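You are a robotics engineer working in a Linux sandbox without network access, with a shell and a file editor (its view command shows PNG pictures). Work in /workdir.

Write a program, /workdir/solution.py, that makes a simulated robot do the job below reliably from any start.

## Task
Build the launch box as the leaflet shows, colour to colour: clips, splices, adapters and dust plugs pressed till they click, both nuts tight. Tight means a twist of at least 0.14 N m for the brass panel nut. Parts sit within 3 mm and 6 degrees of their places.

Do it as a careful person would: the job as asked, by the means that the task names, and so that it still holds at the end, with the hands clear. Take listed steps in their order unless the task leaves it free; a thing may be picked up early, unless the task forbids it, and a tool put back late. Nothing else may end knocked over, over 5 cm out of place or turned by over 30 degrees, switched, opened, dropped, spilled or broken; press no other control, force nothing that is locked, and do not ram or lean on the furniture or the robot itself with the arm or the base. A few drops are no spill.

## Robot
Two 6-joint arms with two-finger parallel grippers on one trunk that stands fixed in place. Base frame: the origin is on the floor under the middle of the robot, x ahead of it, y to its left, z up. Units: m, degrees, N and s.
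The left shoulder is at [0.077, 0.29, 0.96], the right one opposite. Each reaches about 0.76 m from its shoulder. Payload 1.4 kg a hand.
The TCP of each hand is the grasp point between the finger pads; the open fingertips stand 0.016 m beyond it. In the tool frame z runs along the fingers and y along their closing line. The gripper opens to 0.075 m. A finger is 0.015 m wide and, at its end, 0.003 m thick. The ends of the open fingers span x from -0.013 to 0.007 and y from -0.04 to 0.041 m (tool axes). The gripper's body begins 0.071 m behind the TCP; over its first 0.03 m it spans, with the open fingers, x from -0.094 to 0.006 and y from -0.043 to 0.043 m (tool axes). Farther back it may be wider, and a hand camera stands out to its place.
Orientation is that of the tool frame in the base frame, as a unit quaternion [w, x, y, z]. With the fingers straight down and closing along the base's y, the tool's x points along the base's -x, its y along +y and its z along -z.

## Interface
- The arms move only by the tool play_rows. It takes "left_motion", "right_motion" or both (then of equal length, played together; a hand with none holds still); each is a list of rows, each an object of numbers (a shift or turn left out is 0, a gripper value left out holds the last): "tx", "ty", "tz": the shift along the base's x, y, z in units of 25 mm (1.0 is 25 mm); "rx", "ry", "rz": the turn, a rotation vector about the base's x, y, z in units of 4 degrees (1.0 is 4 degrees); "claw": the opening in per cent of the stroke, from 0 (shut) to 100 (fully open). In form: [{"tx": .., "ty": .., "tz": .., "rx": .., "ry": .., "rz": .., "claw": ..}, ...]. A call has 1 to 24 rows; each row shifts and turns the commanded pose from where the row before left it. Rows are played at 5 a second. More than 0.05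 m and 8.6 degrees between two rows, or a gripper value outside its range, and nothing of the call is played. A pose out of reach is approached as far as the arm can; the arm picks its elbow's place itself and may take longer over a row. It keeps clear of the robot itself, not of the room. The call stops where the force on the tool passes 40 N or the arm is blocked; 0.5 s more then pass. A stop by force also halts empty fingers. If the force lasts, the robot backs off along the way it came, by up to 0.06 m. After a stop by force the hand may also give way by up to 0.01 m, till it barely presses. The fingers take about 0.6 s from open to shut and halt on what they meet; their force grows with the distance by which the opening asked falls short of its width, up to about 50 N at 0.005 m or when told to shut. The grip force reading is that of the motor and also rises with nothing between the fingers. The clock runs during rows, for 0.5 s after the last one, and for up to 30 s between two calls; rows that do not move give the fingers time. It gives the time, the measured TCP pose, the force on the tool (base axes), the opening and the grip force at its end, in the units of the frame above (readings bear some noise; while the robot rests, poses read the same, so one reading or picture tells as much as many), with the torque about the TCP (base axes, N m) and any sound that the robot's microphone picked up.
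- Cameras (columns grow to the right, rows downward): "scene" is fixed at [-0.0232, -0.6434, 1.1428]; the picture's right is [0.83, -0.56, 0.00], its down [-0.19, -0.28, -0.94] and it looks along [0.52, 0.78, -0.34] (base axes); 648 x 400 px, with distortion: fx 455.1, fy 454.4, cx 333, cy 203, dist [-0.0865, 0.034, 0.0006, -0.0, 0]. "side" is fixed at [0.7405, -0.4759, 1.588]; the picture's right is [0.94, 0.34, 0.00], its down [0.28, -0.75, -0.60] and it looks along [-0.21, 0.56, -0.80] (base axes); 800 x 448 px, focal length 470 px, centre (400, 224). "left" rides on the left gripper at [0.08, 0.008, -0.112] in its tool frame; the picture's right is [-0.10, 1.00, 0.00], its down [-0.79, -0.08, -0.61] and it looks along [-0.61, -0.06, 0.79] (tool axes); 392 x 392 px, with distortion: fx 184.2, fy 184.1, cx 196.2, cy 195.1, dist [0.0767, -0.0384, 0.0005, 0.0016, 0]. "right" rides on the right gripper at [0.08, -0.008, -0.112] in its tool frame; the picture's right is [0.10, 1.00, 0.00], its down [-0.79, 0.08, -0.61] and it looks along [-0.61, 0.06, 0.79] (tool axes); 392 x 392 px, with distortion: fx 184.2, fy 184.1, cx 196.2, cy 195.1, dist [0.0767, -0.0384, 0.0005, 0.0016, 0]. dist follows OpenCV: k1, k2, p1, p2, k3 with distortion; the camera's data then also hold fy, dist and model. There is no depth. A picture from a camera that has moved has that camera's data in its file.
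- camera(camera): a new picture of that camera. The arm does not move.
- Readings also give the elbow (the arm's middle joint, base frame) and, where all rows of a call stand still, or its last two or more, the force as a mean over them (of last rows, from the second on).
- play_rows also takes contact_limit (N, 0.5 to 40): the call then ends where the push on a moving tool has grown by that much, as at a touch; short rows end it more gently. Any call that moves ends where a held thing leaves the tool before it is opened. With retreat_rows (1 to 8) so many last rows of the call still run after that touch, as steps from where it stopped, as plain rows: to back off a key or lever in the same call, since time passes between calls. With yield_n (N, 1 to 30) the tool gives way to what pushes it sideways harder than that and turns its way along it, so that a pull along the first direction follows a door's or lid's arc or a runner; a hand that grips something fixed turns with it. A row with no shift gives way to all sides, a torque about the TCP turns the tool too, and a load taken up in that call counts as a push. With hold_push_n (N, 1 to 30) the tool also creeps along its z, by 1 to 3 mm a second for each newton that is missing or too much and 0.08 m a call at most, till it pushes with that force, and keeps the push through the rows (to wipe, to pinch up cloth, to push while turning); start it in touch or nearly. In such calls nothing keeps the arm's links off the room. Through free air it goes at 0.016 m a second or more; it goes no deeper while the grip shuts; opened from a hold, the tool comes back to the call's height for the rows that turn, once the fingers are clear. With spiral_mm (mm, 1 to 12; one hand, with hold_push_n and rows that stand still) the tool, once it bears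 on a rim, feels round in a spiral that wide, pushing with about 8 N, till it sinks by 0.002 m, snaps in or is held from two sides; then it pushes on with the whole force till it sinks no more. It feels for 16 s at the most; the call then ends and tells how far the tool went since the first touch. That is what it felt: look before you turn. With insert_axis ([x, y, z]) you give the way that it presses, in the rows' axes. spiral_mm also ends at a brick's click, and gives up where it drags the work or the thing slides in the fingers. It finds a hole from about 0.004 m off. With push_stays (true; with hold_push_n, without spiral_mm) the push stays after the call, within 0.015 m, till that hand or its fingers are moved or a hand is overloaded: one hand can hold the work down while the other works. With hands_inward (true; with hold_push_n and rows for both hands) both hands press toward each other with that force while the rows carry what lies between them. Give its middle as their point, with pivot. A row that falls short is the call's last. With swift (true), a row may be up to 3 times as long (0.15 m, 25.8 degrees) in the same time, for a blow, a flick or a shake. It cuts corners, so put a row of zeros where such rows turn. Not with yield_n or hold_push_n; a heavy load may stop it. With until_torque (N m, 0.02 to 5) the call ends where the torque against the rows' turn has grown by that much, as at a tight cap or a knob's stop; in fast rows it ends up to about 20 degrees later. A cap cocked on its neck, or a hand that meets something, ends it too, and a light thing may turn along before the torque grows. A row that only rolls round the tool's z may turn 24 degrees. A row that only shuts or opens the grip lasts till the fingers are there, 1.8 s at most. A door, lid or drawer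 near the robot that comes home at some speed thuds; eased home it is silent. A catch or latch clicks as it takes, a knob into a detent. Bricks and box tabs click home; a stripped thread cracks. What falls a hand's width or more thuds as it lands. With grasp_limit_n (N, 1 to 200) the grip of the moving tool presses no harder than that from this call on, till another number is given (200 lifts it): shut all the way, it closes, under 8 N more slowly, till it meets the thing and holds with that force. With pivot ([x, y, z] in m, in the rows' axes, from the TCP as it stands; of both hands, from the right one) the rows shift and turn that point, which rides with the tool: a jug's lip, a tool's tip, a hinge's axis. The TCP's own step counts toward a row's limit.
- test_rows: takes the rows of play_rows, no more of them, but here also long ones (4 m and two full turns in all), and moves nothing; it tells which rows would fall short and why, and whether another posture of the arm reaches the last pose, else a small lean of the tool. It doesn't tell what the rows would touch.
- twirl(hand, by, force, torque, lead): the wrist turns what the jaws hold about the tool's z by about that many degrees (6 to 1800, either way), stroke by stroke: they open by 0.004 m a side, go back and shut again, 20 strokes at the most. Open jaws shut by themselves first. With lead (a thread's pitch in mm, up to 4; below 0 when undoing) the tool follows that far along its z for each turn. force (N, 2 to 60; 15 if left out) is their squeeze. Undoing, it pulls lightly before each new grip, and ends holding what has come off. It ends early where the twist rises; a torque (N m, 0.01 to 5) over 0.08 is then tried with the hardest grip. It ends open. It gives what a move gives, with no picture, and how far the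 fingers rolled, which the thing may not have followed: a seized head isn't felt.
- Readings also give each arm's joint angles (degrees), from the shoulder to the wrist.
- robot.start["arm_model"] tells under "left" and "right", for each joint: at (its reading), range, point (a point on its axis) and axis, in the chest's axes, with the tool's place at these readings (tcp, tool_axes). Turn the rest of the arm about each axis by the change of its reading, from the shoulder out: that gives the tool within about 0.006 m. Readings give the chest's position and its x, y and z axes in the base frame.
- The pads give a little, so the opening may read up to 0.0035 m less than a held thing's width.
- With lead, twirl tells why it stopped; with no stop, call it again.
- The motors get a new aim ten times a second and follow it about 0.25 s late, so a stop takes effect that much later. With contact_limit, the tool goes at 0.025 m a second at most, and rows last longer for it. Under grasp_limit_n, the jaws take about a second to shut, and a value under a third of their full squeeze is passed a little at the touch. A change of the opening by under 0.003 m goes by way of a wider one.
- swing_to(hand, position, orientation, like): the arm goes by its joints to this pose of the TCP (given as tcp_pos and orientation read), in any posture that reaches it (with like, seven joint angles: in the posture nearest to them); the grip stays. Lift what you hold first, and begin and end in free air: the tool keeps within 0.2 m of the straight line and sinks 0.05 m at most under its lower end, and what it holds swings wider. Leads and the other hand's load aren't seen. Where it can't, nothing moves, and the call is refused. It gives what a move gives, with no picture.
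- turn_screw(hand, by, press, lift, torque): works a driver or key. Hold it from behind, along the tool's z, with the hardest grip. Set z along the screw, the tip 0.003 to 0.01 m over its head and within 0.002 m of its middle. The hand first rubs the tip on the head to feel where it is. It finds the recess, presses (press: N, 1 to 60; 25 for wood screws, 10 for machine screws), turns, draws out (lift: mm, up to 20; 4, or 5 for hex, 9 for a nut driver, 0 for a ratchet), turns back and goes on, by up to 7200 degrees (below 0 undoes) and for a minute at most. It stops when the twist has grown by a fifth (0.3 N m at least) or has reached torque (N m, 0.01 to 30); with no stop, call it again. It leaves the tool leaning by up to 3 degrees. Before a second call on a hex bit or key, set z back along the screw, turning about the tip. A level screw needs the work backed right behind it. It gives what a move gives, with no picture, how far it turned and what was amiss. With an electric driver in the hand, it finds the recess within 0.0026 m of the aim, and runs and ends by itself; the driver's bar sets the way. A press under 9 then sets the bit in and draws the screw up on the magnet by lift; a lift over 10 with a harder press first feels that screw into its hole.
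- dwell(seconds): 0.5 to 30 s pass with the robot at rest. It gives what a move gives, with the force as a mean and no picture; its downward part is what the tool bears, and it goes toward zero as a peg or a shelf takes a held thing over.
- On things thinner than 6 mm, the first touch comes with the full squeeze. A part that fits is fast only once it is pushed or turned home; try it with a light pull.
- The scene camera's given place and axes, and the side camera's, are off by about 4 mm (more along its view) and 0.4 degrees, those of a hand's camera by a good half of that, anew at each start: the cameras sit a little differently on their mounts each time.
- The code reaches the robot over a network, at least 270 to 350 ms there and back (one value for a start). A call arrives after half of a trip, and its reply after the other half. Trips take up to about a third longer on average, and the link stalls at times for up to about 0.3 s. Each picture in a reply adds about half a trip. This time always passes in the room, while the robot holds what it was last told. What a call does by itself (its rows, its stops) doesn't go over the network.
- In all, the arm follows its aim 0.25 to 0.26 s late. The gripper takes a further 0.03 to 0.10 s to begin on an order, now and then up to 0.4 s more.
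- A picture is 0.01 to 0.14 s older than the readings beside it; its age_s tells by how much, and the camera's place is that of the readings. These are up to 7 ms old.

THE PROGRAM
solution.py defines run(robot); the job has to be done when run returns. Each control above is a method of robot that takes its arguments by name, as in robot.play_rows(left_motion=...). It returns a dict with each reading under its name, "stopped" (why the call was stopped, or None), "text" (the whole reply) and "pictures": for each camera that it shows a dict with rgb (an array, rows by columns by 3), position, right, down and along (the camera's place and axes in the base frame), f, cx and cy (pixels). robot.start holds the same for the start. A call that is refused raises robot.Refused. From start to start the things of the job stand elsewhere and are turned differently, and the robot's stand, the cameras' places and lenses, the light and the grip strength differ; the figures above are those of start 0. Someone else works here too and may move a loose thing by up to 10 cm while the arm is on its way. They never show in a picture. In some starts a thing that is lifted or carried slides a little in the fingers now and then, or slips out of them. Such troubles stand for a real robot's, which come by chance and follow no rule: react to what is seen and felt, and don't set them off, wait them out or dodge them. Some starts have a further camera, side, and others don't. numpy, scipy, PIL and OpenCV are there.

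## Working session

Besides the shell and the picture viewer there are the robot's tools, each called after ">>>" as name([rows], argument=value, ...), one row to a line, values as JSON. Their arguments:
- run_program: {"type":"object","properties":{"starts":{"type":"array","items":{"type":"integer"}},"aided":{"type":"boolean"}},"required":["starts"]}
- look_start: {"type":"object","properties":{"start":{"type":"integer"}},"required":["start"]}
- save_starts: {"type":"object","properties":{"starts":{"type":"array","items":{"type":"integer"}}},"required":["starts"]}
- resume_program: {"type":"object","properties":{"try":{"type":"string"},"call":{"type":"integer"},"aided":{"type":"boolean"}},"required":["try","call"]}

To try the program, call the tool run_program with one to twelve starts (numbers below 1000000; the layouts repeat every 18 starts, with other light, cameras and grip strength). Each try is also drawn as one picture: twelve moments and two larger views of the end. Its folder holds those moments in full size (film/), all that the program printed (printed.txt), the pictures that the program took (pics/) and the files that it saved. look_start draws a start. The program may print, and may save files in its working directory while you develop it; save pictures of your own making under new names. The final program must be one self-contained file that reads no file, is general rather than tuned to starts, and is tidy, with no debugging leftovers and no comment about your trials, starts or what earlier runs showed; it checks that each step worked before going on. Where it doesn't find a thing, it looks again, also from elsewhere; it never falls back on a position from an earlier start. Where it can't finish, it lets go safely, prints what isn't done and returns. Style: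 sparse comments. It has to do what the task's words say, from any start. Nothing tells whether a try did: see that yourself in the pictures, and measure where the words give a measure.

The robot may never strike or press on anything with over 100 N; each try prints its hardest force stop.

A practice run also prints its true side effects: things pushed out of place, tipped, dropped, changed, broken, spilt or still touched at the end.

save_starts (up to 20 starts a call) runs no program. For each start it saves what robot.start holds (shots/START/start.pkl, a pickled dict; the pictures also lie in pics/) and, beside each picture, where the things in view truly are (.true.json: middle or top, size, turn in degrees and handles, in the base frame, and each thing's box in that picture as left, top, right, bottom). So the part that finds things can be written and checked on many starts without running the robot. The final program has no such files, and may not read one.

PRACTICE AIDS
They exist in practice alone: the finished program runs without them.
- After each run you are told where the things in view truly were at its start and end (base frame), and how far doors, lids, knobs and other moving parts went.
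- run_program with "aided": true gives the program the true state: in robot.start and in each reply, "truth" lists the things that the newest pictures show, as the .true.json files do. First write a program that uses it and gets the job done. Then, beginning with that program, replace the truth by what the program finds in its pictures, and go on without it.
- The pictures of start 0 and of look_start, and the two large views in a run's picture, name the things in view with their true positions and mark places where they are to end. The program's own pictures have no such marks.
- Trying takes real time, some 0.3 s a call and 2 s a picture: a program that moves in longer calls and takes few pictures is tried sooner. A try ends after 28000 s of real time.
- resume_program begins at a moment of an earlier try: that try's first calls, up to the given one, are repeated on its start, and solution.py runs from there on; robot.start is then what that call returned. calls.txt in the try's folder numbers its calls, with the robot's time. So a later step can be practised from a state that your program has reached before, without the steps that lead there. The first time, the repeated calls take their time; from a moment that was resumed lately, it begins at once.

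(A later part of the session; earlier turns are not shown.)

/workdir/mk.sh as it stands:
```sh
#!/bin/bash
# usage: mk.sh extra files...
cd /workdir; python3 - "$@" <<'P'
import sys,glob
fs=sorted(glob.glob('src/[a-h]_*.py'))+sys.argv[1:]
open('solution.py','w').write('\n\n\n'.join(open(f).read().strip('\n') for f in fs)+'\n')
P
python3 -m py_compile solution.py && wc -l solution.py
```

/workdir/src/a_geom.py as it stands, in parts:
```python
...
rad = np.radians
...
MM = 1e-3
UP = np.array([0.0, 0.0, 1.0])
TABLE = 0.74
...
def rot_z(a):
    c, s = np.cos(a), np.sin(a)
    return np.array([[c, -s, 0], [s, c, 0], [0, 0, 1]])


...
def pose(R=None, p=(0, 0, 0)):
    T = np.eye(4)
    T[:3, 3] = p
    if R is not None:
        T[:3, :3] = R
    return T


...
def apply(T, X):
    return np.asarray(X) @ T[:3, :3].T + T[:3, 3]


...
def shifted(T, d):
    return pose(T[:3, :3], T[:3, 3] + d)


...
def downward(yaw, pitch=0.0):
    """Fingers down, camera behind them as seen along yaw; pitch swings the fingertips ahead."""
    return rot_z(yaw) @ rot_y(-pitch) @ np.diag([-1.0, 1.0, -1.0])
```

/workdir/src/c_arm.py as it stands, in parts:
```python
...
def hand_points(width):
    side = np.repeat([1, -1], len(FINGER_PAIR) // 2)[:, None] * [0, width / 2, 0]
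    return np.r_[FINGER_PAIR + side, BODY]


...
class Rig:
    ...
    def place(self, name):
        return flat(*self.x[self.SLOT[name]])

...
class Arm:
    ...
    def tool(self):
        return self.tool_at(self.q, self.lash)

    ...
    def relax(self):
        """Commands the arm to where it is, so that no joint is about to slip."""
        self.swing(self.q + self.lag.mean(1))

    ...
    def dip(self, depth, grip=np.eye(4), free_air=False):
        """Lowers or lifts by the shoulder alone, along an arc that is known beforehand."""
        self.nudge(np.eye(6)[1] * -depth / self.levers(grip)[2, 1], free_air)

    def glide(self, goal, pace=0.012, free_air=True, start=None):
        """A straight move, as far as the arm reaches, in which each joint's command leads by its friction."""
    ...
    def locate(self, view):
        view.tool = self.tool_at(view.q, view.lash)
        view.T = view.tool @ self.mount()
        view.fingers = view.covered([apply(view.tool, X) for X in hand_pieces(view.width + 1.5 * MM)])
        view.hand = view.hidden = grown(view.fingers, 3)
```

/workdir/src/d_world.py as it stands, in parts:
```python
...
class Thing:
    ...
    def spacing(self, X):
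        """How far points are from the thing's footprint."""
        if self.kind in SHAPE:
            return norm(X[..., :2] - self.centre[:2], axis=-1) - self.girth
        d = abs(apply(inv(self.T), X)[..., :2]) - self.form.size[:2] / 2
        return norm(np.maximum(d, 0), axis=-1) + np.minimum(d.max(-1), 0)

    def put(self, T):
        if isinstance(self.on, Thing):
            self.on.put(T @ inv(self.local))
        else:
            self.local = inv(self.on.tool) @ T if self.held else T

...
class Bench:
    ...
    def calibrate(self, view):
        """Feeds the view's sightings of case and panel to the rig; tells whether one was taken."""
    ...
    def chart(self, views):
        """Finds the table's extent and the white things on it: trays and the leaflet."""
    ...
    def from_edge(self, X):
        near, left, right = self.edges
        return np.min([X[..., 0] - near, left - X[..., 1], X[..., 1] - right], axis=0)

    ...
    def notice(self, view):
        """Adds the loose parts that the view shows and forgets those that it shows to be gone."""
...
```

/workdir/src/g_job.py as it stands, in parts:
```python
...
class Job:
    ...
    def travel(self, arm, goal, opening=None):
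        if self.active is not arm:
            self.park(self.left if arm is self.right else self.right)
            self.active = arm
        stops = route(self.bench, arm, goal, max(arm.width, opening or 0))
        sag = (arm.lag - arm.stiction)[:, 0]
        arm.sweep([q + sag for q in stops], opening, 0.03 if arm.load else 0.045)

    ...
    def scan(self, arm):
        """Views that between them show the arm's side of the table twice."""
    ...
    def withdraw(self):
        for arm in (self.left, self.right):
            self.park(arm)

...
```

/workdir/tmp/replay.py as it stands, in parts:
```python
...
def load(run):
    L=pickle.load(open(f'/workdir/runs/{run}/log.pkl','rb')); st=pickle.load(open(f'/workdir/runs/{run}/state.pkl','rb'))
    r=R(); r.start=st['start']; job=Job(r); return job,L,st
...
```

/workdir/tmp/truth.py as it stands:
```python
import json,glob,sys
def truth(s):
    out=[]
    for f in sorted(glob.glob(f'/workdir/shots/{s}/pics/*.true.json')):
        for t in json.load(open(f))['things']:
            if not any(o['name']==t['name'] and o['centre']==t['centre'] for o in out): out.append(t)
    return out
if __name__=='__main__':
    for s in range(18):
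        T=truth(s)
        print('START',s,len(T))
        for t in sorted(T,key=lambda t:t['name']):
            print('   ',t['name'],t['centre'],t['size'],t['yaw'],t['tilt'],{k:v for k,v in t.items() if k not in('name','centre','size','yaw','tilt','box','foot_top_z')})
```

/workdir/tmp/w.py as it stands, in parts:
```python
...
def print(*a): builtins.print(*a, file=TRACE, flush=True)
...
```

View /workdir/runs/028_start9/film.png

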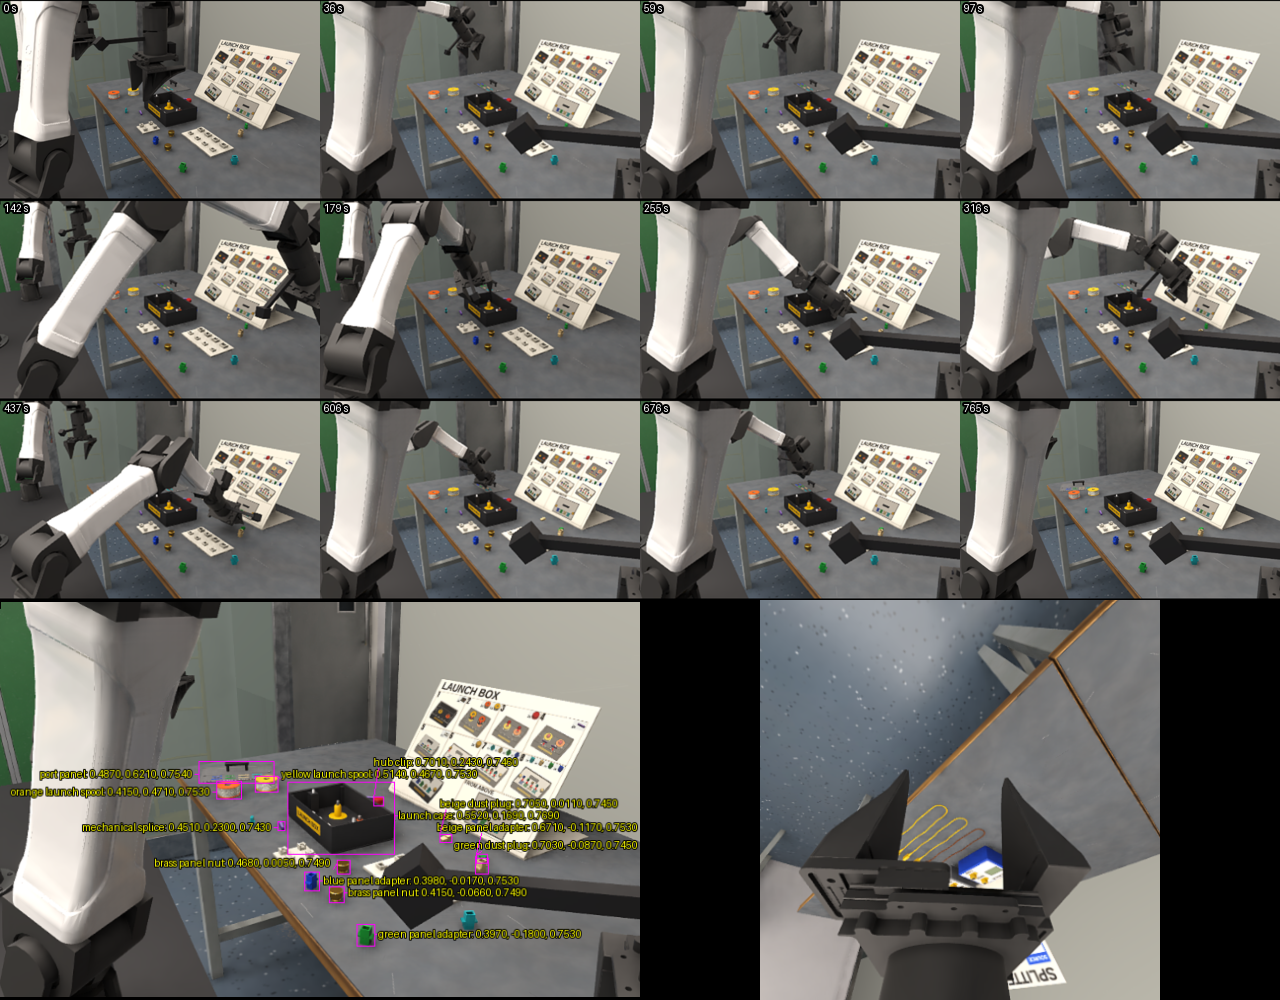

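```bash
cd /workdir; cat > tmp/plan2.py <<'E'
def PLAN(job):
    b = job.bench; arm = job.left; views = []
    for view in job.scan(arm):
        b.calibrate(view); views.append(view)
    views += job.calibrate(arm, 7)
    for v in views: v.arm.locate(v)
    for f in b.frames: f.put(job.rig.place(f.kind))
    b.chart(views)
    for v in views: b.notice(v)
    best = None
    for a in rad(np.arange(-20, 50, 2.)):
        for r in (.56, .6):
            X = np.array([arm.base + rot_z(a) @ [r - s, w, 0] for s in np.arange(0, .22, .02) for w in (-.09, 0, .09)]); X[:, 2] = TABLE
            room = min(min(t.spacing(X).min() for t in b.things), b.from_edge(X[None]).min() + .02)
            if best is None or room > best[0]: best = room, a, r
    print('room', best)
    _, a, r = best
    sets = [[(30, 0), (48, 0), (54, 0), (60, 0), (70, 0), (85, 0), (58, 20), (58, -20), (60, 35), (60, -35)], [(30, 0), (62, 50), (62, -50), (64, 70), (64, -70), (62, 90), (62, -90), (75, 90), (60, 108), (60, -108)]][int(job.left.robot.start['left_tcp_pos'][0] * 1e4) % 2 if SET is None else SET]
    for p, roll in sets:
        R = downward(a, rad(p)) @ rot_z(rad(roll)); X = hand_points(0.0); T = pose(R, arm.base * [1, 1, 0] + rot_z(a) @ [r, 0, 0]); T[2, 3] = TABLE - (X @ R[2]).min()
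        try:
            job.travel(arm, shifted(T, UP * .06), 0.0)
            arm.glide(shifted(T, UP * .035))
            out = []
            for k in range(12):
                z0 = arm.tool[2, 3]; arm.dip(.007); z1 = arm.tool[2, 3]; out.append((z0 - z1) / MM)
                if z0 - z1 < .002: break
            T = arm.tool; Y = apply(T, X)
            print('SUP', p, roll, 'n', np.round(-T[2, :3], 4).tolist(), 'h %.1f' % ((T[2, 3] - TABLE) / MM), 'model clearance %.1f' % ((Y[:, 2].min() - TABLE) / MM), 'at', X[Y[:, 2].argmin()] / MM, np.array(out))
            arm.relax(); arm.dip(-.05)
        except Trouble as e: print('T', p, roll, e)
    job.withdraw()
MAXT[:] = [8, 900]
SET = None
E
python3 - <<'P'
import pickle
for s in (2,3,5,8,14,16,17):
    print(s, int(pickle.load(open(f'/workdir/shots/{s}/start.pkl','rb'))['left_tcp_pos'][0]*1e4)%2)
P
cd tmp; python3 - <<'P'
from truth import truth
for s in range(18): print(s, [(t['name'][:9], round(t['centre'][0],2), round(t['centre'][1],2)) for t in truth(s) if t['centre'][1]>.42])
P
```

```text
2 1
3 0
5 1
8 0
14 1
16 0
17 1
0 [('orange la', 0.41, 0.47)]
1 [('yellow la', 0.55, 0.46), ('hub clip', 0.43, 0.42)]
2 []
3 []
4 [('yellow la', 0.41, 0.5), ('hub clip', 0.35, 0.43)]
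5 [('yellow la', 0.4, 0.5), ('port pane', 0.58, 0.44)]
6 [('yellow la', 0.44, 0.5), ('port pane', 0.61, 0.43)]
7 [('yellow la', 0.43, 0.65), ('orange la', 0.36, 0.47), ('port pane', 0.55, 0.44)]
8 [('port pane', 0.51, 0.42)]
9 [('yellow la', 0.51, 0.47), ('orange la', 0.41, 0.47), ('port pane', 0.74, 0.48)]
10 [('yellow la', 0.43, 0.59)]
11 [('orange la', 0.46, 0.44)]
12 []
13 []
14 [('yellow la', 0.43, 0.45), ('port pane', 0.59, 0.45)]
15 [('yellow la', 0.36, 0.5), ('orange la', 0.43, 0.42), ('port pane', 0.58, 0.52)]
16 [('orange la', 0.42, 0.43)]
17 []
```

```bash
cd /workdir && ./mk.sh tmp/dev.py tmp/w.py tmp/plan2.py
```

```text
2563 solution.py
```

>>> run_program(starts=[2,3], aided=true)

```text
start 2: the program ran to its end; ended at 357 s after 295 calls; force stops 0; side effects: none; picture: runs/029_start2/film.png
truly, at the start (base frame, m): launch case middle [0.551, 0.071, 0.769], turned 2.0 degrees; yellow launch spool middle [0.404, 0.229, 0.753], turned 57.0 degrees; orange launch spool middle [0.39, 0.122, 0.753], turned 104.0 degrees; port panel middle [0.535, 0.314, 0.754], turned -94.0 degrees; hub clip middle [0.395, 0.039, 0.746], turned -119.0 degrees; hub clip middle [0.325, 0.111, 0.746], turned -178.0 degrees; mechanical splice middle [0.429, -0.042, 0.743], turned -83.0 degrees; mechanical splice middle [0.535, -0.051, 0.743], turned -159.0 degrees; brass panel nut middle [0.615, -0.097, 0.749], turned 140.0 degrees; brass panel nut middle [0.407, -0.187, 0.749], turned -49.0 degrees; blue panel adapter middle [0.392, -0.319, 0.753], turned 72.0 degrees; blue dust plug middle [0.637, -0.216, 0.75], turned -139.0 degrees; green panel adapter middle [0.505, -0.396, 0.753], turned 102.0 degrees; green dust plug middle [0.428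, -0.139, 0.75], turned 100.0 degrees; beige panel adapter middle [0.365, -0.244, 0.753], turned 136.0 degrees; beige dust plug middle [0.395, -0.366, 0.75], turned 57.0 degrees
truly, at the end (base frame, m): launch case middle [0.551, 0.071, 0.769], turned 2.0 degrees; yellow launch spool middle [0.404, 0.229, 0.753], turned 57.0 degrees; orange launch spool middle [0.39, 0.122, 0.753], turned 104.0 degrees; port panel middle [0.535, 0.314, 0.754], turned -94.0 degrees; hub clip middle [0.395, 0.039, 0.746], turned -119.0 degrees; hub clip middle [0.325, 0.111, 0.746], turned -178.0 degrees; mechanical splice middle [0.429, -0.042, 0.743], turned -83.0 degrees; mechanical splice middle [0.535, -0.051, 0.743], turned -159.0 degrees; brass panel nut middle [0.615, -0.097, 0.749], turned 140.0 degrees; brass panel nut middle [0.407, -0.187, 0.749], turned -49.0 degrees; blue panel adapter middle [0.392, -0.319, 0.753], turned 72.0 degrees; blue dust plug middle [0.637, -0.216, 0.75], turned -139.0 degrees; green panel adapter middle [0.505, -0.396, 0.753], turned 102.0 degrees; green dust plug middle [0.428, -0.139, 0.75], turned 100.0 degrees; beige panel adapter middle [0.365, -0.244, 0.753], turned 136.0 degrees; beige dust plug middle [0.395, -0.366, 0.75], turned 57.0 degrees
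troubles 0 last

start 3: the program ran to its end; ended at 262 s after 213 calls; force stops 0; side effects: none; picture: runs/029_start3/film.png
truly, at the start (base frame, m): launch case middle [0.561, 0.094, 0.769], turned -8.0 degrees; yellow launch spool middle [0.335, 0.336, 0.753], turned 124.0 degrees; orange launch spool middle [0.425, 0.232, 0.753], turned 128.0 degrees; port panel middle [0.578, 0.399, 0.754], turned -66.0 degrees; hub clip middle [0.585, -0.029, 0.746], turned 170.0 degrees; hub clip middle [0.343, 0.261, 0.746], turned 174.0 degrees; mechanical splice middle [0.56, -0.343, 0.743], turned 131.0 degrees; mechanical splice middle [0.626, -0.041, 0.743], turned 123.0 degrees; brass panel nut middle [0.393, 0.094, 0.749], turned -73.0 degrees; brass panel nut middle [0.404, -0.323, 0.749], turned 6.0 degrees; blue panel adapter middle [0.406, -0.225, 0.753], turned -90.0 degrees; blue dust plug middle [0.354, -0.186, 0.75], turned -177.0 degrees; green panel adapter middle [0.337, -0.125, 0.753], turned 77.0 degrees; green dust plug middle [0.437, -0.01, 0.75], turned 157.0 degrees; beige panel adapter middle [0.572, -0.12, 0.753], turned 78.0 degrees; beige dust plug middle [0.684, -0.201, 0.75], turned 123.0 degrees
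truly, at the end (base frame, m): launch case middle [0.561, 0.094, 0.769], turned -8.0 degrees; yellow launch spool middle [0.335, 0.336, 0.753], turned 124.0 degrees; orange launch spool middle [0.425, 0.232, 0.753], turned 128.0 degrees; port panel middle [0.578, 0.399, 0.754], turned -66.0 degrees; hub clip middle [0.585, -0.029, 0.746], turned 170.0 degrees; hub clip middle [0.343, 0.261, 0.746], turned 174.0 degrees; mechanical splice middle [0.56, -0.343, 0.743], turned 131.0 degrees; mechanical splice middle [0.626, -0.041, 0.743], turned 123.0 degrees; brass panel nut middle [0.393, 0.094, 0.749], turned -73.0 degrees; brass panel nut middle [0.404, -0.323, 0.749], turned 6.0 degrees; blue panel adapter middle [0.406, -0.225, 0.753], turned -90.0 degrees; blue dust plug middle [0.354, -0.186, 0.75], turned -177.0 degrees; green panel adapter middle [0.337, -0.125, 0.753], turned 77.0 degrees; green dust plug middle [0.437, -0.01, 0.75], turned 157.0 degrees; beige panel adapter middle [0.572, -0.12, 0.753], turned 78.0 degrees; beige dust plug middle [0.684, -0.201, 0.75], turned 123.0 degrees
troubles 0 last
```

```bash
cd /workdir && grep -h -v "^ *[0-9]* #" runs/029_start[23]/trace.txt | cut -c1-220
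```

```text
room (np.float64(-0.004379306368808251), np.float64(0.4537856055185257), 0.56)
SUP 30 0 n [0.435, 0.0016, 0.9004] h 14.7 model clearance -1.9 at [ 6.   2.  15.5] [ 7.11  7.26  5.28 11.32  3.69  6.79 -0.2 ]
SUP 62 50 n [0.5266, -0.6547, 0.5423] h 10.0 model clearance -2.9 at [ 6.  -2.  15.5] [5.83 8.86 7.88 7.62 6.81 0.88]
SUP 62 -50 n [0.5328, 0.6601, 0.5295] h 9.6 model clearance -3.1 at [ 6.   2.  15.5] [5.47 7.24 8.88 7.97 8.17 3.94 0.5 ]
SUP 64 70 n [0.2804, -0.8155, 0.5062] h 8.3 model clearance -5.9 at [  8. -52. -60.] [7.16 7.35 8.22 7.92 8.3  7.11 0.52]
SUP 64 -70 n [0.2901, 0.8153, 0.5011] h 7.7 model clearance -7.0 at [  8.  52. -60.] [5.75 7.15 7.99 7.99 8.03 7.87 0.6 ]
SUP 62 90 n [-0.0157, -0.8467, 0.5319] h 6.9 model clearance -6.7 at [-96. -52. -60.] [7.23 7.67 8.58 7.18 7.87 7.42 0.61]
SUP 62 -90 n [-0.0146, 0.8437, 0.5367] h 6.7 model clearance -6.4 at [-96.  52. -60.] [7.05 7.05 8.6  7.43 6.53 7.36 0.93]
SUP 75 90 n [-0.0144, -0.9401, 0.3407] h 13.3 model clearance -16.5 at [-96. -52. -60.] [ 6.12  5.8   7.88  5.93  8.58  8.07  7.6   6.68 -0.26]
SUP 60 108 n [-0.2652, -0.7646, 0.5874] h 10.1 model clearance -19.9 at [-96. -52. -60.] [ 6.79  9.21  8.92  9.57  9.6   7.25  8.88  3.44 -0.14]
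SUP 60 -108 n [-0.2658, 0.7711, 0.5786] h 11.9 model clearance -19.0 at [-96.  52. -60.] [ 8.44  8.2   8.36  8.82 10.23  9.39  8.63 -0.3 ]
END t 357 calls 295 cpu 7 pics 21
room (np.float64(-0.005266353346298713), np.float64(0.5585053606381855), 0.56)
SUP 30 0 n [0.4531, 0.0082, 0.8914] h 16.1 model clearance -0.5 at [ 6.   2.  15.5] [2.82 9.03 4.59 7.66 4.34 5.78 0.39]
SUP 48 0 n [0.6912, -0.0029, 0.7227] h 15.1 model clearance -0.2 at [ 6.  -2.  15.5] [5.1  8.07 7.72 6.89 4.63 0.41]
SUP 54 0 n [0.7623, 0.003, 0.6472] h 14.6 model clearance -0.1 at [ 6.   2.  15.5] [5.08 8.17 7.16 7.13 3.67 0.3 ]
SUP 60 0 n [0.8138, -0.0043, 0.5811] h 14.2 model clearance 0.4 at [ 6.  -2.  15.5] [5.87 6.27 7.4  6.54 7.87 6.52 1.51]
SUP 70 0 n [0.9108, 0.0054, 0.4129] h 41.3 model clearance 2.4 at [  89.19   22.   -102.81] [4.51 8.77 7.01 5.94 8.19 4.92 0.28]
SUP 85 0 n [0.9873, -0.007, 0.1589] h 80.8 model clearance 6.7 at [  93.  -22. -112.] [7.58 7.7  7.32 7.09 6.32 0.19]
SUP 58 20 n [0.7604, -0.2851, 0.5835] h 14.0 model clearance -0.2 at [ 6.  -2.  15.5] [7.02 7.02 7.77 7.64 7.76 6.66 2.31 0.46]
SUP 58 -20 n [0.7519, 0.2885, 0.5927] h 14.7 model clearance 0.4 at [ 6.   2.  15.5] [6.06 7.24 6.87 7.64 5.82 6.78 0.51]
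SUP 60 35 n [0.6639, -0.4775, 0.5756] h 13.9 model clearance 0.1 at [ 6.  -2.  15.5] [7.28 6.74 7.58 7.5  7.53 5.84 0.39]
SUP 60 -35 n [0.6683, 0.4797, 0.5685] h 13.7 model clearance -0.1 at [ 6.   2.  15.5] [4.93 7.26 6.55 6.65 7.42 3.07 0.47]
END t 262 calls 213 cpu 5 pics 19
```

```bash
cd /workdir
sed -n '352,362p;560,568p' runs/028_start11/calls.txt | cut -c1-420
```

```text
352 493.4 s camera
353 494.9 s dwell
354 495.3 s camera
355 497.4 s play_rows
356 498.6 s swing_to
357 499.6 s swing_to
358 500.7 s swing_to
359 501.8 s swing_to
360 503.2 s swing_to
361 504.4 s swing_to
362 505.6 s swing_to
560 758.8 s dwell
561 760.8 s play_rows
562 761.8 s swing_to
563 762.9 s swing_to
564 764.0 s swing_to
565 765.1 s swing_to
566 766.4 s swing_to
567 767.5 s swing_to
568 768.6 s swing_to
```

```bash
cd /workdir && cat src/d_world.py
```

```text
# ---------------------------------------------------------------- what stands where

FREE = np.eye(6)
CASE, PANEL = Model(case_solids()), Model(panel_solids())
SHUT_CASE = Model(case_solids(), raised(panel_solids(), LEDGE))
SEATED_PANEL = Model(panel_solids(), raised(case_solids(), -LEDGE))
FORM = dict(SHAPE, case=CASE, panel=PANEL)
KINDS = {RED: ['clip'], ORANGE: ['spool'], PURPLE: ['splice'], WARM: ['spool', 'nut', 'adapter', 'plug'],
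         GREEN: ['adapter', 'plug'], TEAL: ['adapter', 'plug'], BLUE: ['adapter', 'plug']}
AREA = dict(spool=2500e-6, clip=500e-6, splice=300e-6, nut=470e-6, adapter=400e-6, plug=200e-6)
BRASS_SATURATION = 0.5
TRAY_FLOOR = 6 * MM
CELL = 0.005
CELLS = np.stack(np.meshgrid(np.arange(0.24, 0.88, CELL), np.arange(-0.52, 0.78, CELL), TABLE), -1)[:, :, 0]


class Thing:
    """A part, the case, the panel or a fixture. Its pose is kept relative to the thing or arm that it is on."""

    def __init__(self, kind, hue=None, T=None, form=None):
        self.kind, self.hue, self.local, self.own_form = kind, hue, T, form
        self.on = self.taken = None
        self.blobs, self.failed = [], []
        self.known = False
        self.turned, self.draws = 0.0, 0

    @property
    def form(self):
        return self.own_form or FORM[self.kind]

    @property
    def held(self):
        return isinstance(self.on, Arm)

    @property
    def T(self):
        return self.local if self.on is None else (self.on.tool if self.held else self.on.T) @ self.local

    @property
    def centre(self):
        return apply(self.T, self.form.middle)

    @property
    def hull(self):
        return apply(self.T, self.form.hull)

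    @property
    def lift(self):
        return self.hull[:, 2].min() - TABLE

    @property
    def girth(self):
        return norm((self.hull - self.centre)[:, :2], axis=1).max()

    def spacing(self, X):
        """How far points are from the thing's footprint."""
        if self.kind in SHAPE:
            return norm(X[..., :2] - self.centre[:2], axis=-1) - self.girth
        d = abs(apply(inv(self.T), X)[..., :2]) - self.form.size[:2] / 2
        return norm(np.maximum(d, 0), axis=-1) + np.minimum(d.max(-1), 0)

    def put(self, T):
        if isinstance(self.on, Thing):
            self.on.put(T @ inv(self.local))
        else:
            self.local = inv(self.on.tool) @ T if self.held else T

    def doubt(self, kind):
        """How unlike that kind the part's blobs are."""
        if self.known:
            return 0.0 if kind == self.kind else np.inf
        area = np.median([b.area(self.centre) for b in self.blobs])
        return 3 * abs(np.log(area / AREA[kind])) + off_colour(self.blobs, kind) + 1 / len(self.blobs)

    def sighted(self, blob, height):
        self.blobs = [b for b in self.blobs if b.whole] + [blob]
        centre = triangulate(self.blobs, height)
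        self.local = pose(p=centre - self.form.middle)
        self.kind = min(KINDS[self.hue], key=self.doubt)
        self.local = pose(p=centre - self.form.middle)


def off_colour(blobs, kind):
    brass = np.percentile([b.saturation for b in blobs], 75) > BRASS_SATURATION
    return blobs[0].hue == WARM and kind != 'spool' and brass != (kind == 'nut')


def triangulate(blobs, height, weight=0.03):
    across = [np.eye(3) - np.outer(b.ray, b.ray) for b in blobs]
    return np.linalg.solve(sum(across) + weight * np.outer(UP, UP),
                           sum(A @ b.eye for A, b in zip(across, blobs)) + weight * height * UP)


def rests(kind, leaning):
    """The orientations in which a part can come to rest, each with the turns to try and a handicap."""
    shape, full = SHAPE[kind], rad(np.arange(0, 360, 22.5))
    turns = full[:1] if shape.lathed else full[:8]
    if leaning:
        slants = [rot_y(rad(a)) @ rot_z(rad(b)) for a in (35, 130) for b in ([0] if shape.lathed else [0, 90])]
        return [(R, full, 1.5) for R in slants] + [(np.eye(3), turns, 1.4)]
    overturned = [(rot_x(np.pi), turns, 1.35)] if kind in ('nut', 'clip') else []
    return [(np.eye(3), turns, 1.0)] + [(R, full, 1.15) for R in shape.sides()] + overturned


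def fixture(X):
    """A tray or the leaflet as a box round its outline X. Only the leaflet's near side lies on the table."""
    leaflet = X[:, 0].max() > 0.8

    def bulk(R):
        return (X @ R)[:, 0].mean() - (X @ R)[:, 0].min() if leaflet else np.ptp(X @ R, axis=0)[:2].prod()

    R = min((rot_z(a) for a in rad(range(-45, 45))), key=bulk)
    low, high = (X @ R).min(0), (X @ R).max(0)
    dx, dy, _ = (high - low) / MM + 4
    solids = [box(0, 0, 0, 50, dx, dy)] if leaflet else [box(0, 0, 0, 6, dx, dy), box(0, 0, 0, 15, dx - 16, dy - 16)]
    return Thing('leaflet' if leaflet else 'tray', T=pose(R, R @ (low + high) / 2), form=Solids(solids))


def clearance(X, thing, cap):
    near = X[norm(X - thing.centre, axis=1) < thing.form.radius + cap]
    return min(cap, thing.form.distances(apply(inv(thing.T), near)).min()) if len(near) else cap


class Bench:
    """All that is known of the table top."""

    def __init__(self):
        self.case, self.panel = Thing('case'), Thing('panel')
        self.parts, self.fixtures, self.reserved, self.strays = [], [], [], []
        self.edges = None

    @property
    def frames(self):
        return [t for t in (self.case, self.panel) if t.local is not None]

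    @property
    def things(self):
        return self.frames + self.parts + self.fixtures

    @property
    def loose(self):
        return [p for p in self.parts if p.on is None]

    @property
    def shut(self):
        return self.panel.on is self.case

    @contextlib.contextmanager
    def keeping_off(self, place):
        """Nothing is set down on the place meanwhile."""
        self.reserved.append(place)
        try:
            yield place
        finally:
            self.reserved.remove(place)

    def model(self, frame):
        return frame.form if not self.shut else SHUT_CASE if frame is self.case else SEATED_PANEL

    def on_show(self):
        """The held part and those fitted parts that the panel does not cover."""
        return [p for p in self.parts if p.on and (not self.shut or p.kind in ('nut', 'adapter', 'plug'))]

    def first_hit(self, eye, rays):
        """How far each ray goes before it meets case or panel."""
        return np.min([np.full(len(rays), np.inf)] + [
            f.form.cast(apply(inv(f.T), eye), rays @ f.T[:3, :3])[0] for f in self.frames], axis=0)

    def open_to(self, eye, X, margin):
        return self.first_hit(eye, unit(X - eye)) > norm(X - eye, axis=1) - margin

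    def in_plain_sight(self, eye, centre, radius):
        return self.open_to(eye, centre + radius * np.r_[[[0, 0, 0]], FREE[:2, :3], -FREE[:2, :3]], radius).all()

    # ------------------------------------------------------------ case and panel

    def marks(self, frame):
        if frame is self.panel:
            return [(CLASS[k], c) for _, c, _, k in PANEL.paint]
        wound = {p.hue for p in self.parts if p.on is self.case and p.kind == 'spool'}
        return [(CLASS[k], np.array([x, y, 30 if CLASS[k] in wound else 9]) * MM) for k, (x, y) in HUBS.items()]

    def guesses(self, view, frame):
        """Poses of the frame that put its coloured marks on blobs."""
        marks, z = self.marks(frame), TABLE if frame.local is None else frame.T[2, 3]
        blobs = {hue: view.blobs(hue)[:6] for hue, _ in marks}
        out = []
        for (hue_a, a), (hue_b, b) in itertools.combinations(marks, 2):
            for A, B in itertools.product(blobs[hue_a], blobs[hue_b]):
                A, B = A.at_height(z + a[2]), B.at_height(z + b[2])
                if norm(b - a) > 0.07 and abs(norm((B - A)[:2]) / norm((b - a)[:2]) - 1) < 0.16:
                    R = rot_z(bearing(B - A) - bearing(b - a))
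                    T = pose(R, (A + B) / 2 - R @ (a + b) / 2)
                    uv = np.int32(np.clip(view.pixel(apply(T, [c for _, c in marks])) + 0.5, 0, view.size - 1))
                    hits = np.mean(view.colours[uv[:, 1], uv[:, 0]] == [hue for hue, _ in marks])
                    if hits >= 0.5 or frame is self.case:
                        out.append((hits, T))
        return [T for _, T in sorted(out, key=lambda o: -o[0])[:4]]

    def spot(self, view, frame, spread, least=130, search=True):
        """The frame's pose in the camera's frame, the share of its edges met, and the information on it."""
        model, camera = self.model(frame), inv(view.T)
        pieces = [apply(p.T, np.vstack(rings(s))) for p in self.on_show() for s in p.form.solids]
        if frame is self.case and not self.shut and self.panel.local is not None and self.panel.lift > 0.02:
            pieces.append(self.panel.hull)
        view.hidden = view.hand | view.covered(pieces, 3)
        fits = [(None, 0.0, None)]
        if frame.local is not None:
            fits.append(fit_edges(view, model, camera @ frame.T, (6, 4, 2.5, 2), spread, least))
        if search and fits[-1][1] < 0.75:
            for T, turn in itertools.product(self.guesses(view, frame), rad([0, -7, 7])):
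                if fits[-1][1] < 0.75:
                    fits.append(fit_edges(view, model, camera @ T @ pose(rot_z(turn)), (9, 6, 4, 2.5, 2),
                                          np.maximum(spread, [0.02, 0.02, 0, 0, 0, 0.1]), max(least, 130)))
        return max(fits, key=lambda f: f[1])

    def track(self, view, frame, **options):
        """Updates where the frame stands; returns its pose as this view has it, or None."""
        if self.shut and frame is self.case:
            return self.under_panel(view, self.track(view, self.panel, **options))
        M, score, _ = self.spot(view, frame, [5 * MM, 5 * MM, 1.5 * MM, rad(0.4), rad(0.4), rad(2)], **options)
        if score < 0.58:
            return None
        T = view.T @ M
        frame.put(flat(T[0, 3], T[1, 3], yaw_of(T), TABLE if frame.local is None else frame.T[2, 3]))
        return T

    def under_panel(self, view, P):
        """The shut case's pose, given the panel's: they differ only by the play between them."""
        if P is None:
            return None
        T = P @ inv(self.panel.local)
        M, score, _ = fit_edges(view, SHUT_CASE, inv(view.T) @ T, (2.5, 2), [0.3 * MM] * 2 + [1e-6] * 3 + [0.003], 60)
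        return view.T @ M if score > 0.5 and norm(gap(T, view.T @ M)[:3]) < 2 * MM else T

    def calibrate(self, view):
        """Feeds the view's sightings of case and panel to the rig; tells whether one was taken."""
        rig, taken = view.arm.rig, False
        for frame in (self.case, self.panel):
            M, score, information = self.spot(view, frame, [0.02] * 3 + [0.08] * 3)
            if score < 0.62 or norm(M[:3, 3]) > 0.42:
                continue
            T = view.T @ M
            fits = frame.local is not None and rig.update(view, frame.kind, M, information)
            if not fits and (frame.local is None or score > 0.7 and norm(gap(frame.T, T)[:2]) > 0.015):
                rig.reset(frame.kind, T)
                fits = rig.update(view, frame.kind, M, information)
            if fits:
                frame.put(rig.place(frame.kind))
                view.arm.locate(view)
                taken = True
        return taken

    # ------------------------------------------------------------ the table

    def table_colours(self, view, X):
        """The view's colours at points of the table's plane, masked where it does not show them."""
        uv, away = view.pixel(X), X - view.T[:3, 3]
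        view.hidden = view.hand | view.covered([t.hull for t in self.frames], 3)
        shown = view.shows(uv) & (norm(away, axis=-1) < 0.45) & (away @ view.T[:3, 2] > 0.05)
        return np.ma.array(view.sample(uv).clip(0), mask=np.repeat(~shown[..., None], 3, -1))

    def edge(self, views, axis, start, end, span):
        """Where, going outward along an axis, the first long and sharp change of colour lies."""
        steps = np.arange(start, end, np.sign(end - start) * 2 * MM)
        X = steps[:, None, None] * FREE[axis, :3] + np.linspace(*span, 80)[:, None] * FREE[1 - axis, :3] + UP * TABLE
        rgb = np.ma.log(np.ma.concatenate([self.table_colours(view, X) for view in views], 1) + 10)
        change = abs(rgb[4:] - rgb[:-4]).max(2)
        return steps[4:][np.argmax(np.r_[(np.ma.median(change, 1).filled(1) > 0.11)[:-1], True])]

    def chart(self, views):
        """Finds the table's extent and the white things on it: trays and the leaflet."""
        self.edges = [self.edge(views, 0, 0.42, 0.24, (-0.3, 0.52)), self.edge(views, 1, 0.44, 0.85, (0.37, 0.75)),
                      self.edge(views, 1, -0.25, -0.6, (0.37, 0.75)) + 0.035]
        seen, white = np.zeros((2,) + CELLS.shape[:2])
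        for view in views:
            rgb = self.table_colours(view, CELLS)
            shown = ~rgb.mask[..., 0]
            light, saturation = rgb.data[shown].mean(1), hue_saturation(rgb.data[shown] / view.cast)[1]
            seen[shown] += 1
            white[shown] += (saturation < 0.25) & (light > 1.5 * np.percentile(np.r_[light[saturation < 0.2], 100], 35))
        self.fixtures = []
        white = cv2.morphologyEx(np.uint8((white > 0.5 * seen) & (self.from_edge(CELLS) > 0)), cv2.MORPH_CLOSE, np.ones((3, 3)))
        for contour in cv2.findContours(white, cv2.RETR_EXTERNAL, cv2.CHAIN_APPROX_NONE)[0]:
            if cv2.contourArea(contour) * CELL ** 2 > 0.002:
                self.fixtures.append(fixture(CELLS[contour[:, 0, 1], contour[:, 0, 0]]))

    def from_edge(self, X):
        near, left, right = self.edges
        return np.min([X[..., 0] - near, left - X[..., 1], X[..., 1] - right], axis=0)

    # ------------------------------------------------------------ small parts

    def paint(self, view, hue, but=None):
        """Where this colour shows without there being a loose part."""
        pieces = [p.hull for p in self.on_show() if p.hue == hue and p is not but]
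        for frame in self.frames:
            marks = frame.form.paint[:1] if self.shut and frame is self.case else frame.form.paint
            pieces += [apply(frame.T, np.vstack(rings(s))) for s in marks if CLASS[s[3]] == hue]
        return view.covered(pieces, 4)

    def height_for(self, blob):
        """The likely height of a blob's middle."""
        on_panel = self.shut and self.case.spacing(blob.at_height(TABLE + 0.06)) < 0
        return TABLE + (0.06 if on_panel else 0.01)

    def in_print(self, X):
        return any(t.kind == 'leaflet' and t.spacing(X) < -4 * MM for t in self.fixtures)

    def notice(self, view):
        """Adds the loose parts that the view shows and forgets those that it shows to be gone."""
        eye = view.T[:3, 3]
        for hue in HUES:
            loose, met = [p for p in self.loose if p.hue == hue], []
            paint = self.paint(view, hue)
            for blob in view.blobs(hue, paint):
                part = min(loose, key=lambda p: blob.miss(p.centre) - p.form.radius, default=None)
                if part is None or blob.miss(part.centre) > part.form.radius + 7 * MM:
                    X = blob.at_height(self.height_for(blob))
                    plausible = (self.from_edge(X) > -0.015 and X[0] < 0.8 and norm(X - eye) < 0.42 and not self.in_print(X)
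                                 and (90e-6 if blob.whole else 250e-6) < blob.area(X) < 5000e-6
                                 and (hue == PURPLE or blob.slenderness() < 3.5)
                                 and not any(k == hue and blob.miss(Y) < 0.012 for k, Y in self.strays))
                    if not plausible:
                        continue
                    part = Thing(KINDS[hue][0], hue)
                    loose.append(part)
                    self.parts.append(part)
                if part not in met and not part.known and (blob.whole or not part.blobs):
                    part.sighted(blob, self.height_for(blob))
                met.append(part)
            for part in loose:
                if self.in_print(part.centre) or part not in met and self.surely_gone(view, part, paint):
                    self.parts.remove(part)

    def surely_gone(self, view, part, paint):
        eye, place = view.T[:3, 3], view.covered([part.hull], 2)
        screen = view.covered([t.hull for t in self.things if t.held], 3)
        return (norm(part.centre - eye) < 0.34 and view.shows(view.pixel(part.hull), 6).all() and place.any()
                and not (view.hand | screen | paint | (view.colours > 0))[place].any()
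                and self.in_plain_sight(eye, part.centre, 6 * MM))

    def blob_of(self, view, part):
        centre, radius = part.centre, part.form.radius
        near = [b for b in view.blobs(part.hue, self.paint(view, part.hue, part)) if b.miss(centre) < radius + 7 * MM]
        return max(near, key=lambda b: b.angle * np.exp(-(b.miss(centre) / radius) ** 2), default=None)

    def patch(self, view, part, centre, radius):
        eye, screened = view.T[:3, 3], view.fingers.copy()
        if not self.in_plain_sight(eye, centre, radius):
            v, u = np.nonzero(view.covered([centre + radius * np.r_[np.eye(3), -np.eye(3)] * 1.8]))
            near = self.first_hit(eye, view.rays(np.c_[u, v]) @ view.T[:3, :3].T) < norm(centre - eye) - radius
            screened[v[near], u[near]] = True
        others = [p.hull for p in self.loose if p.hue == part.hue and p is not part]
        return Patch(view, part.hue, centre, radius, screened, self.paint(view, part.hue, part) | view.covered(others, 3))

    def identify(self, part, views):
        """Finds a part's kind and pose from two views; False if they show no such part."""
        blobs = [self.blob_of(view, part) for view in views]
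        if None in blobs:
            return False
        X = triangulate(blobs, part.centre[2], 0.003)
        if max(b.miss(X) for b in blobs) > 5 * MM:
            return False
        big = np.mean([b.area(X) for b in blobs]) > 1000e-6
        kinds = KINDS[part.hue]
        if part.hue == WARM:
            kinds = ['spool'] if big else kinds[1:]
        patches = [self.patch(view, part, X, max(SHAPE[k].radius for k in kinds) + 3 * MM) for view in views]
        fits = []
        for leaning, kind in itertools.product((False, True), kinds):
            if leaning and (big or min(f[0] for f in fits) < 0.05):
                break
            shape, freedom = SHAPE[kind], list(range(6)) if leaning else [0, 1, 2, 5]
            for R, turns, handicap in rests(kind, leaning):
                trials = [pose(rot_z(a) @ R, X - rot_z(a) @ R @ shape.middle) for a in turns]
                T = min(trials, key=lambda T: sum(np.sum(p.misfit(shape, T) ** 2) for p in patches))
                T, cost = fit_part(shape, patches, T, FREE[freedom], np.repeat([0.01, 0.5], 3)[freedom], 4 + 3 * leaning)
                fits.append((cost * handicap * (1 + off_colour(blobs, kind)), kind, T))
        cost, kind, T = min(fits, key=lambda f: f[0])
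        if cost > 0.35:
            return False
        part.kind, part.local, part.known = kind, T, True
        self.ground(part)
        return True

    def ground(self, part):
        """Sets a part down on the table or on a tray unless something else may bear it."""
        under = [t for t in self.things if t is not part and t.spacing(part.centre) < 3 * MM]
        on_tray = any(t.kind == 'tray' and t.spacing(part.centre) < -6 * MM for t in under)
        floor = TRAY_FLOOR if on_tray else 0.0
        if not under or part.lift < floor + 2.5 * MM:
            part.put(shifted(part.T, UP * (floor - part.lift)))

    def refit(self, view, part, rise=0.3, turns=(UP,)):
        """Corrects a part's pose across the line of sight; rise weighs height against place. False: not there."""
        blob = None if part.held else self.blob_of(view, part)
        if blob is None and not part.held:
            return False
        T, ray = part.T, unit(part.centre - view.T[:3, 3])
        side = unit(np.cross(UP, ray))
        ways = np.array([side, unit(np.cross(ray, side) * [1, 1, rise ** 2])])
        if blob and blob.whole and blob.miss(part.centre) > 4 * MM + 0.1 * part.form.radius:
            steps = np.linalg.solve(np.column_stack([*ways, -blob.ray]), blob.eye - part.centre)
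            T = shifted(T, steps[:2] @ ways)
        turns = [a for a in turns if not part.form.lathed or abs(a @ T[:3, 2]) < 0.9]
        freedom = [np.r_[w, 0, 0, 0] for w in ways] + [np.r_[0, 0, 0, a] for a in turns]
        patch = self.patch(view, part, apply(T, part.form.middle), part.form.radius + 4 * MM)
        T, cost = fit_part(part.form, [patch], T, freedom, [0.01] * 2 + [0.2] * len(turns))
        if cost < 0.3:
            part.put(T)
        return cost < 0.3
```

```bash
cd /workdir/tmp && cat replay.py ed.py | cut -c1-260; ls ../runs/028_start{0,9,11,14}/*.pkl
```

```text
import sys, pickle, importlib.util, numpy as np, cv2
sys.path.insert(0,'/workdir/tmp')
from truth import truth
import glob
src='\n\n\n'.join(open(f).read() for f in sorted(glob.glob('/workdir/src/[a-h]_*.py')))
open('/tmp/S_replay.py','w').write(src)
spec = importlib.util.spec_from_file_location('S', '/tmp/S_replay.py'); S = importlib.util.module_from_spec(spec); sys.modules['S'] = S; spec.loader.exec_module(S)
from S import *
np.set_printoptions(precision=2, suppress=True, linewidth=200)
class R: pass
def load(run):
    L=pickle.load(open(f'/workdir/runs/{run}/log.pkl','rb')); st=pickle.load(open(f'/workdir/runs/{run}/state.pkl','rb'))
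    r=R(); r.start=st['start']; job=Job(r); return job,L,st
def mkview(job,l):
    v=View(l['pic']); v.arm=getattr(job,l['h']); v.q,v.lash,v.width=l['q'],l['lash'],l['width']; v.arm.locate(v); return v
def all_truth(L,s=None):
    out=[]
    for l in L:
        for t in l.get('truth') or []:
            if not any(o['name']==t['name'] and norm(np.array(o['centre'])-t['centre'])<.01 for o in out): out.append(t)
    return out
def thue(t):
    w=t['name'].split(); return CLASS.get(w[0]) or {'hub':RED,'mechanical':PURPLE}.get(w[0])
class Stub(Arm):
    def __init__(s, tool): s._t = tool; s.load = None
    tool = property(lambda s: s._t)
def logs(run): return pickle.load(open(f'/workdir/runs/{run}/log.pkl','rb'))
def scene(l):
    v = View(l['pic']); v.T, v.tool, v.width = l['T'], l['tool'], l['width']
    v.fingers = v.covered([apply(v.tool, X) for X in hand_pieces(v.width + 1.5 * MM)]); v.hand = v.hidden = grown(v.fingers, 3)
    b = Bench(); arm = Stub(v.tool); v.arm = arm
    for kind, hue, T, on in l['things']:
        t = getattr(b, kind) if kind in ('case', 'panel') else Thing(kind, hue); t.known = True
        if kind not in ('case', 'panel'): b.parts.append(t)
        t.on = arm if on == 'held' else getattr(b, on) if on else None
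        t.local = T if t.on is None else inv(v.tool if on == 'held' else t.on.T) @ T
        if on == 'held': arm.load = t
    return b, v, arm
U6 = np.repeat([MM, rad(1)], 3)
def resurvey(run, verbose=False):
    s = int(run.split('start')[1]); r = R(); r.start = pickle.load(open(f'/workdir/shots/{s}/start.pkl', 'rb')); job = Job(r); b = job.bench; views = []
    L = logs(run); n = next((i for i, l in enumerate(L) if 'things' in l and len(l['things']) > 5), len(L))
    for i, l in enumerate(L[:min(n, 36)]):
        v = mkview(job, l); ok = b.calibrate(v); views.append(v)
        if verbose: print(i, l['h'], l['tag'], ok, [(k, round(sc, 2)) for k, M, sc in l.get('spot', [])])
    for v in views: v.arm.locate(v)
    for f in b.frames: f.put(job.rig.place(f.kind))
    b.chart(views)
    for i, v in enumerate(views):
        old = list(b.parts); b.notice(v)
        for p in b.parts:
            if p not in old: p.born = i
    return job, views, L
def overlay(b, view, k=2):
    img = cv2.resize(np.uint8(view.rgb), None, fx=k, fy=k, interpolation=cv2.INTER_CUBIC)
    def dots(uv, c):
        for u, v in (uv + .5) * k - .5: cv2.circle(img, (int(u * 16), int(v * 16)), 10, c, -1, cv2.LINE_AA, 4)
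    for f in b.frames:
        try: dots(view.pixel(apply(f.T, visible_edges(view, b.model(f), inv(view.T) @ f.T)[0])), (0, 255, 0))
        except Exception: pass
    for p in b.parts:
        if (p.centre - view.T[:3, 3]) @ view.T[:3, 2] > .03: dots(view.pixel(p.hull), (255, 255, 255) if p.on else (255, 0, 255))
    return img[..., ::-1].copy()
def state(run, name):
    for n in ('Spy',): setattr(S, n, object)
    return pickle.load(open(f'/workdir/runs/{run}/{name}.pkl', 'rb'))
def survey(s):
    L = pickle.load(open(f'/tmp/survey{s}.pkl', 'rb')); sc = [scene(l) for l in L]
    return sc[0][0], [x[1] for x in sc], L
def sub(f,a,b):
    f='/workdir/'+f; s=open(f).read(); assert s.count(a)==1,(f,s.count(a),a); open(f,'w').write(s.replace(a,b))
def cut(f,a,b,new):
    "replace from the start of a up to (not including) b"
    f='/workdir/'+f; s=open(f).read(); assert s.count(a)==1,(f,s.count(a),a); i=s.index(a); j=s.index(b,i+len(a)) if b else len(s); open(f,'w').write(s[:i]+new+s[j:])
A,B,C,D,E,G='src/a_geom.py src/b_vision.py src/c_arm.py src/d_world.py src/e_plan.py src/g_job.py'.split()
../runs/028_start0/log.pkl
../runs/028_start0/st_104.pkl
../runs/028_start11/log.pkl
../runs/028_start11/st_165.pkl
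../runs/028_start11/tr_406.pkl
../runs/028_start11/tr_429.pkl
../runs/028_start11/tr_489.pkl
../runs/028_start14/log.pkl
../runs/028_start14/st_101.pkl
../runs/028_start9/log.pkl
../runs/028_start9/st_147.pkl
../runs/028_start9/tr_440.pkl
```

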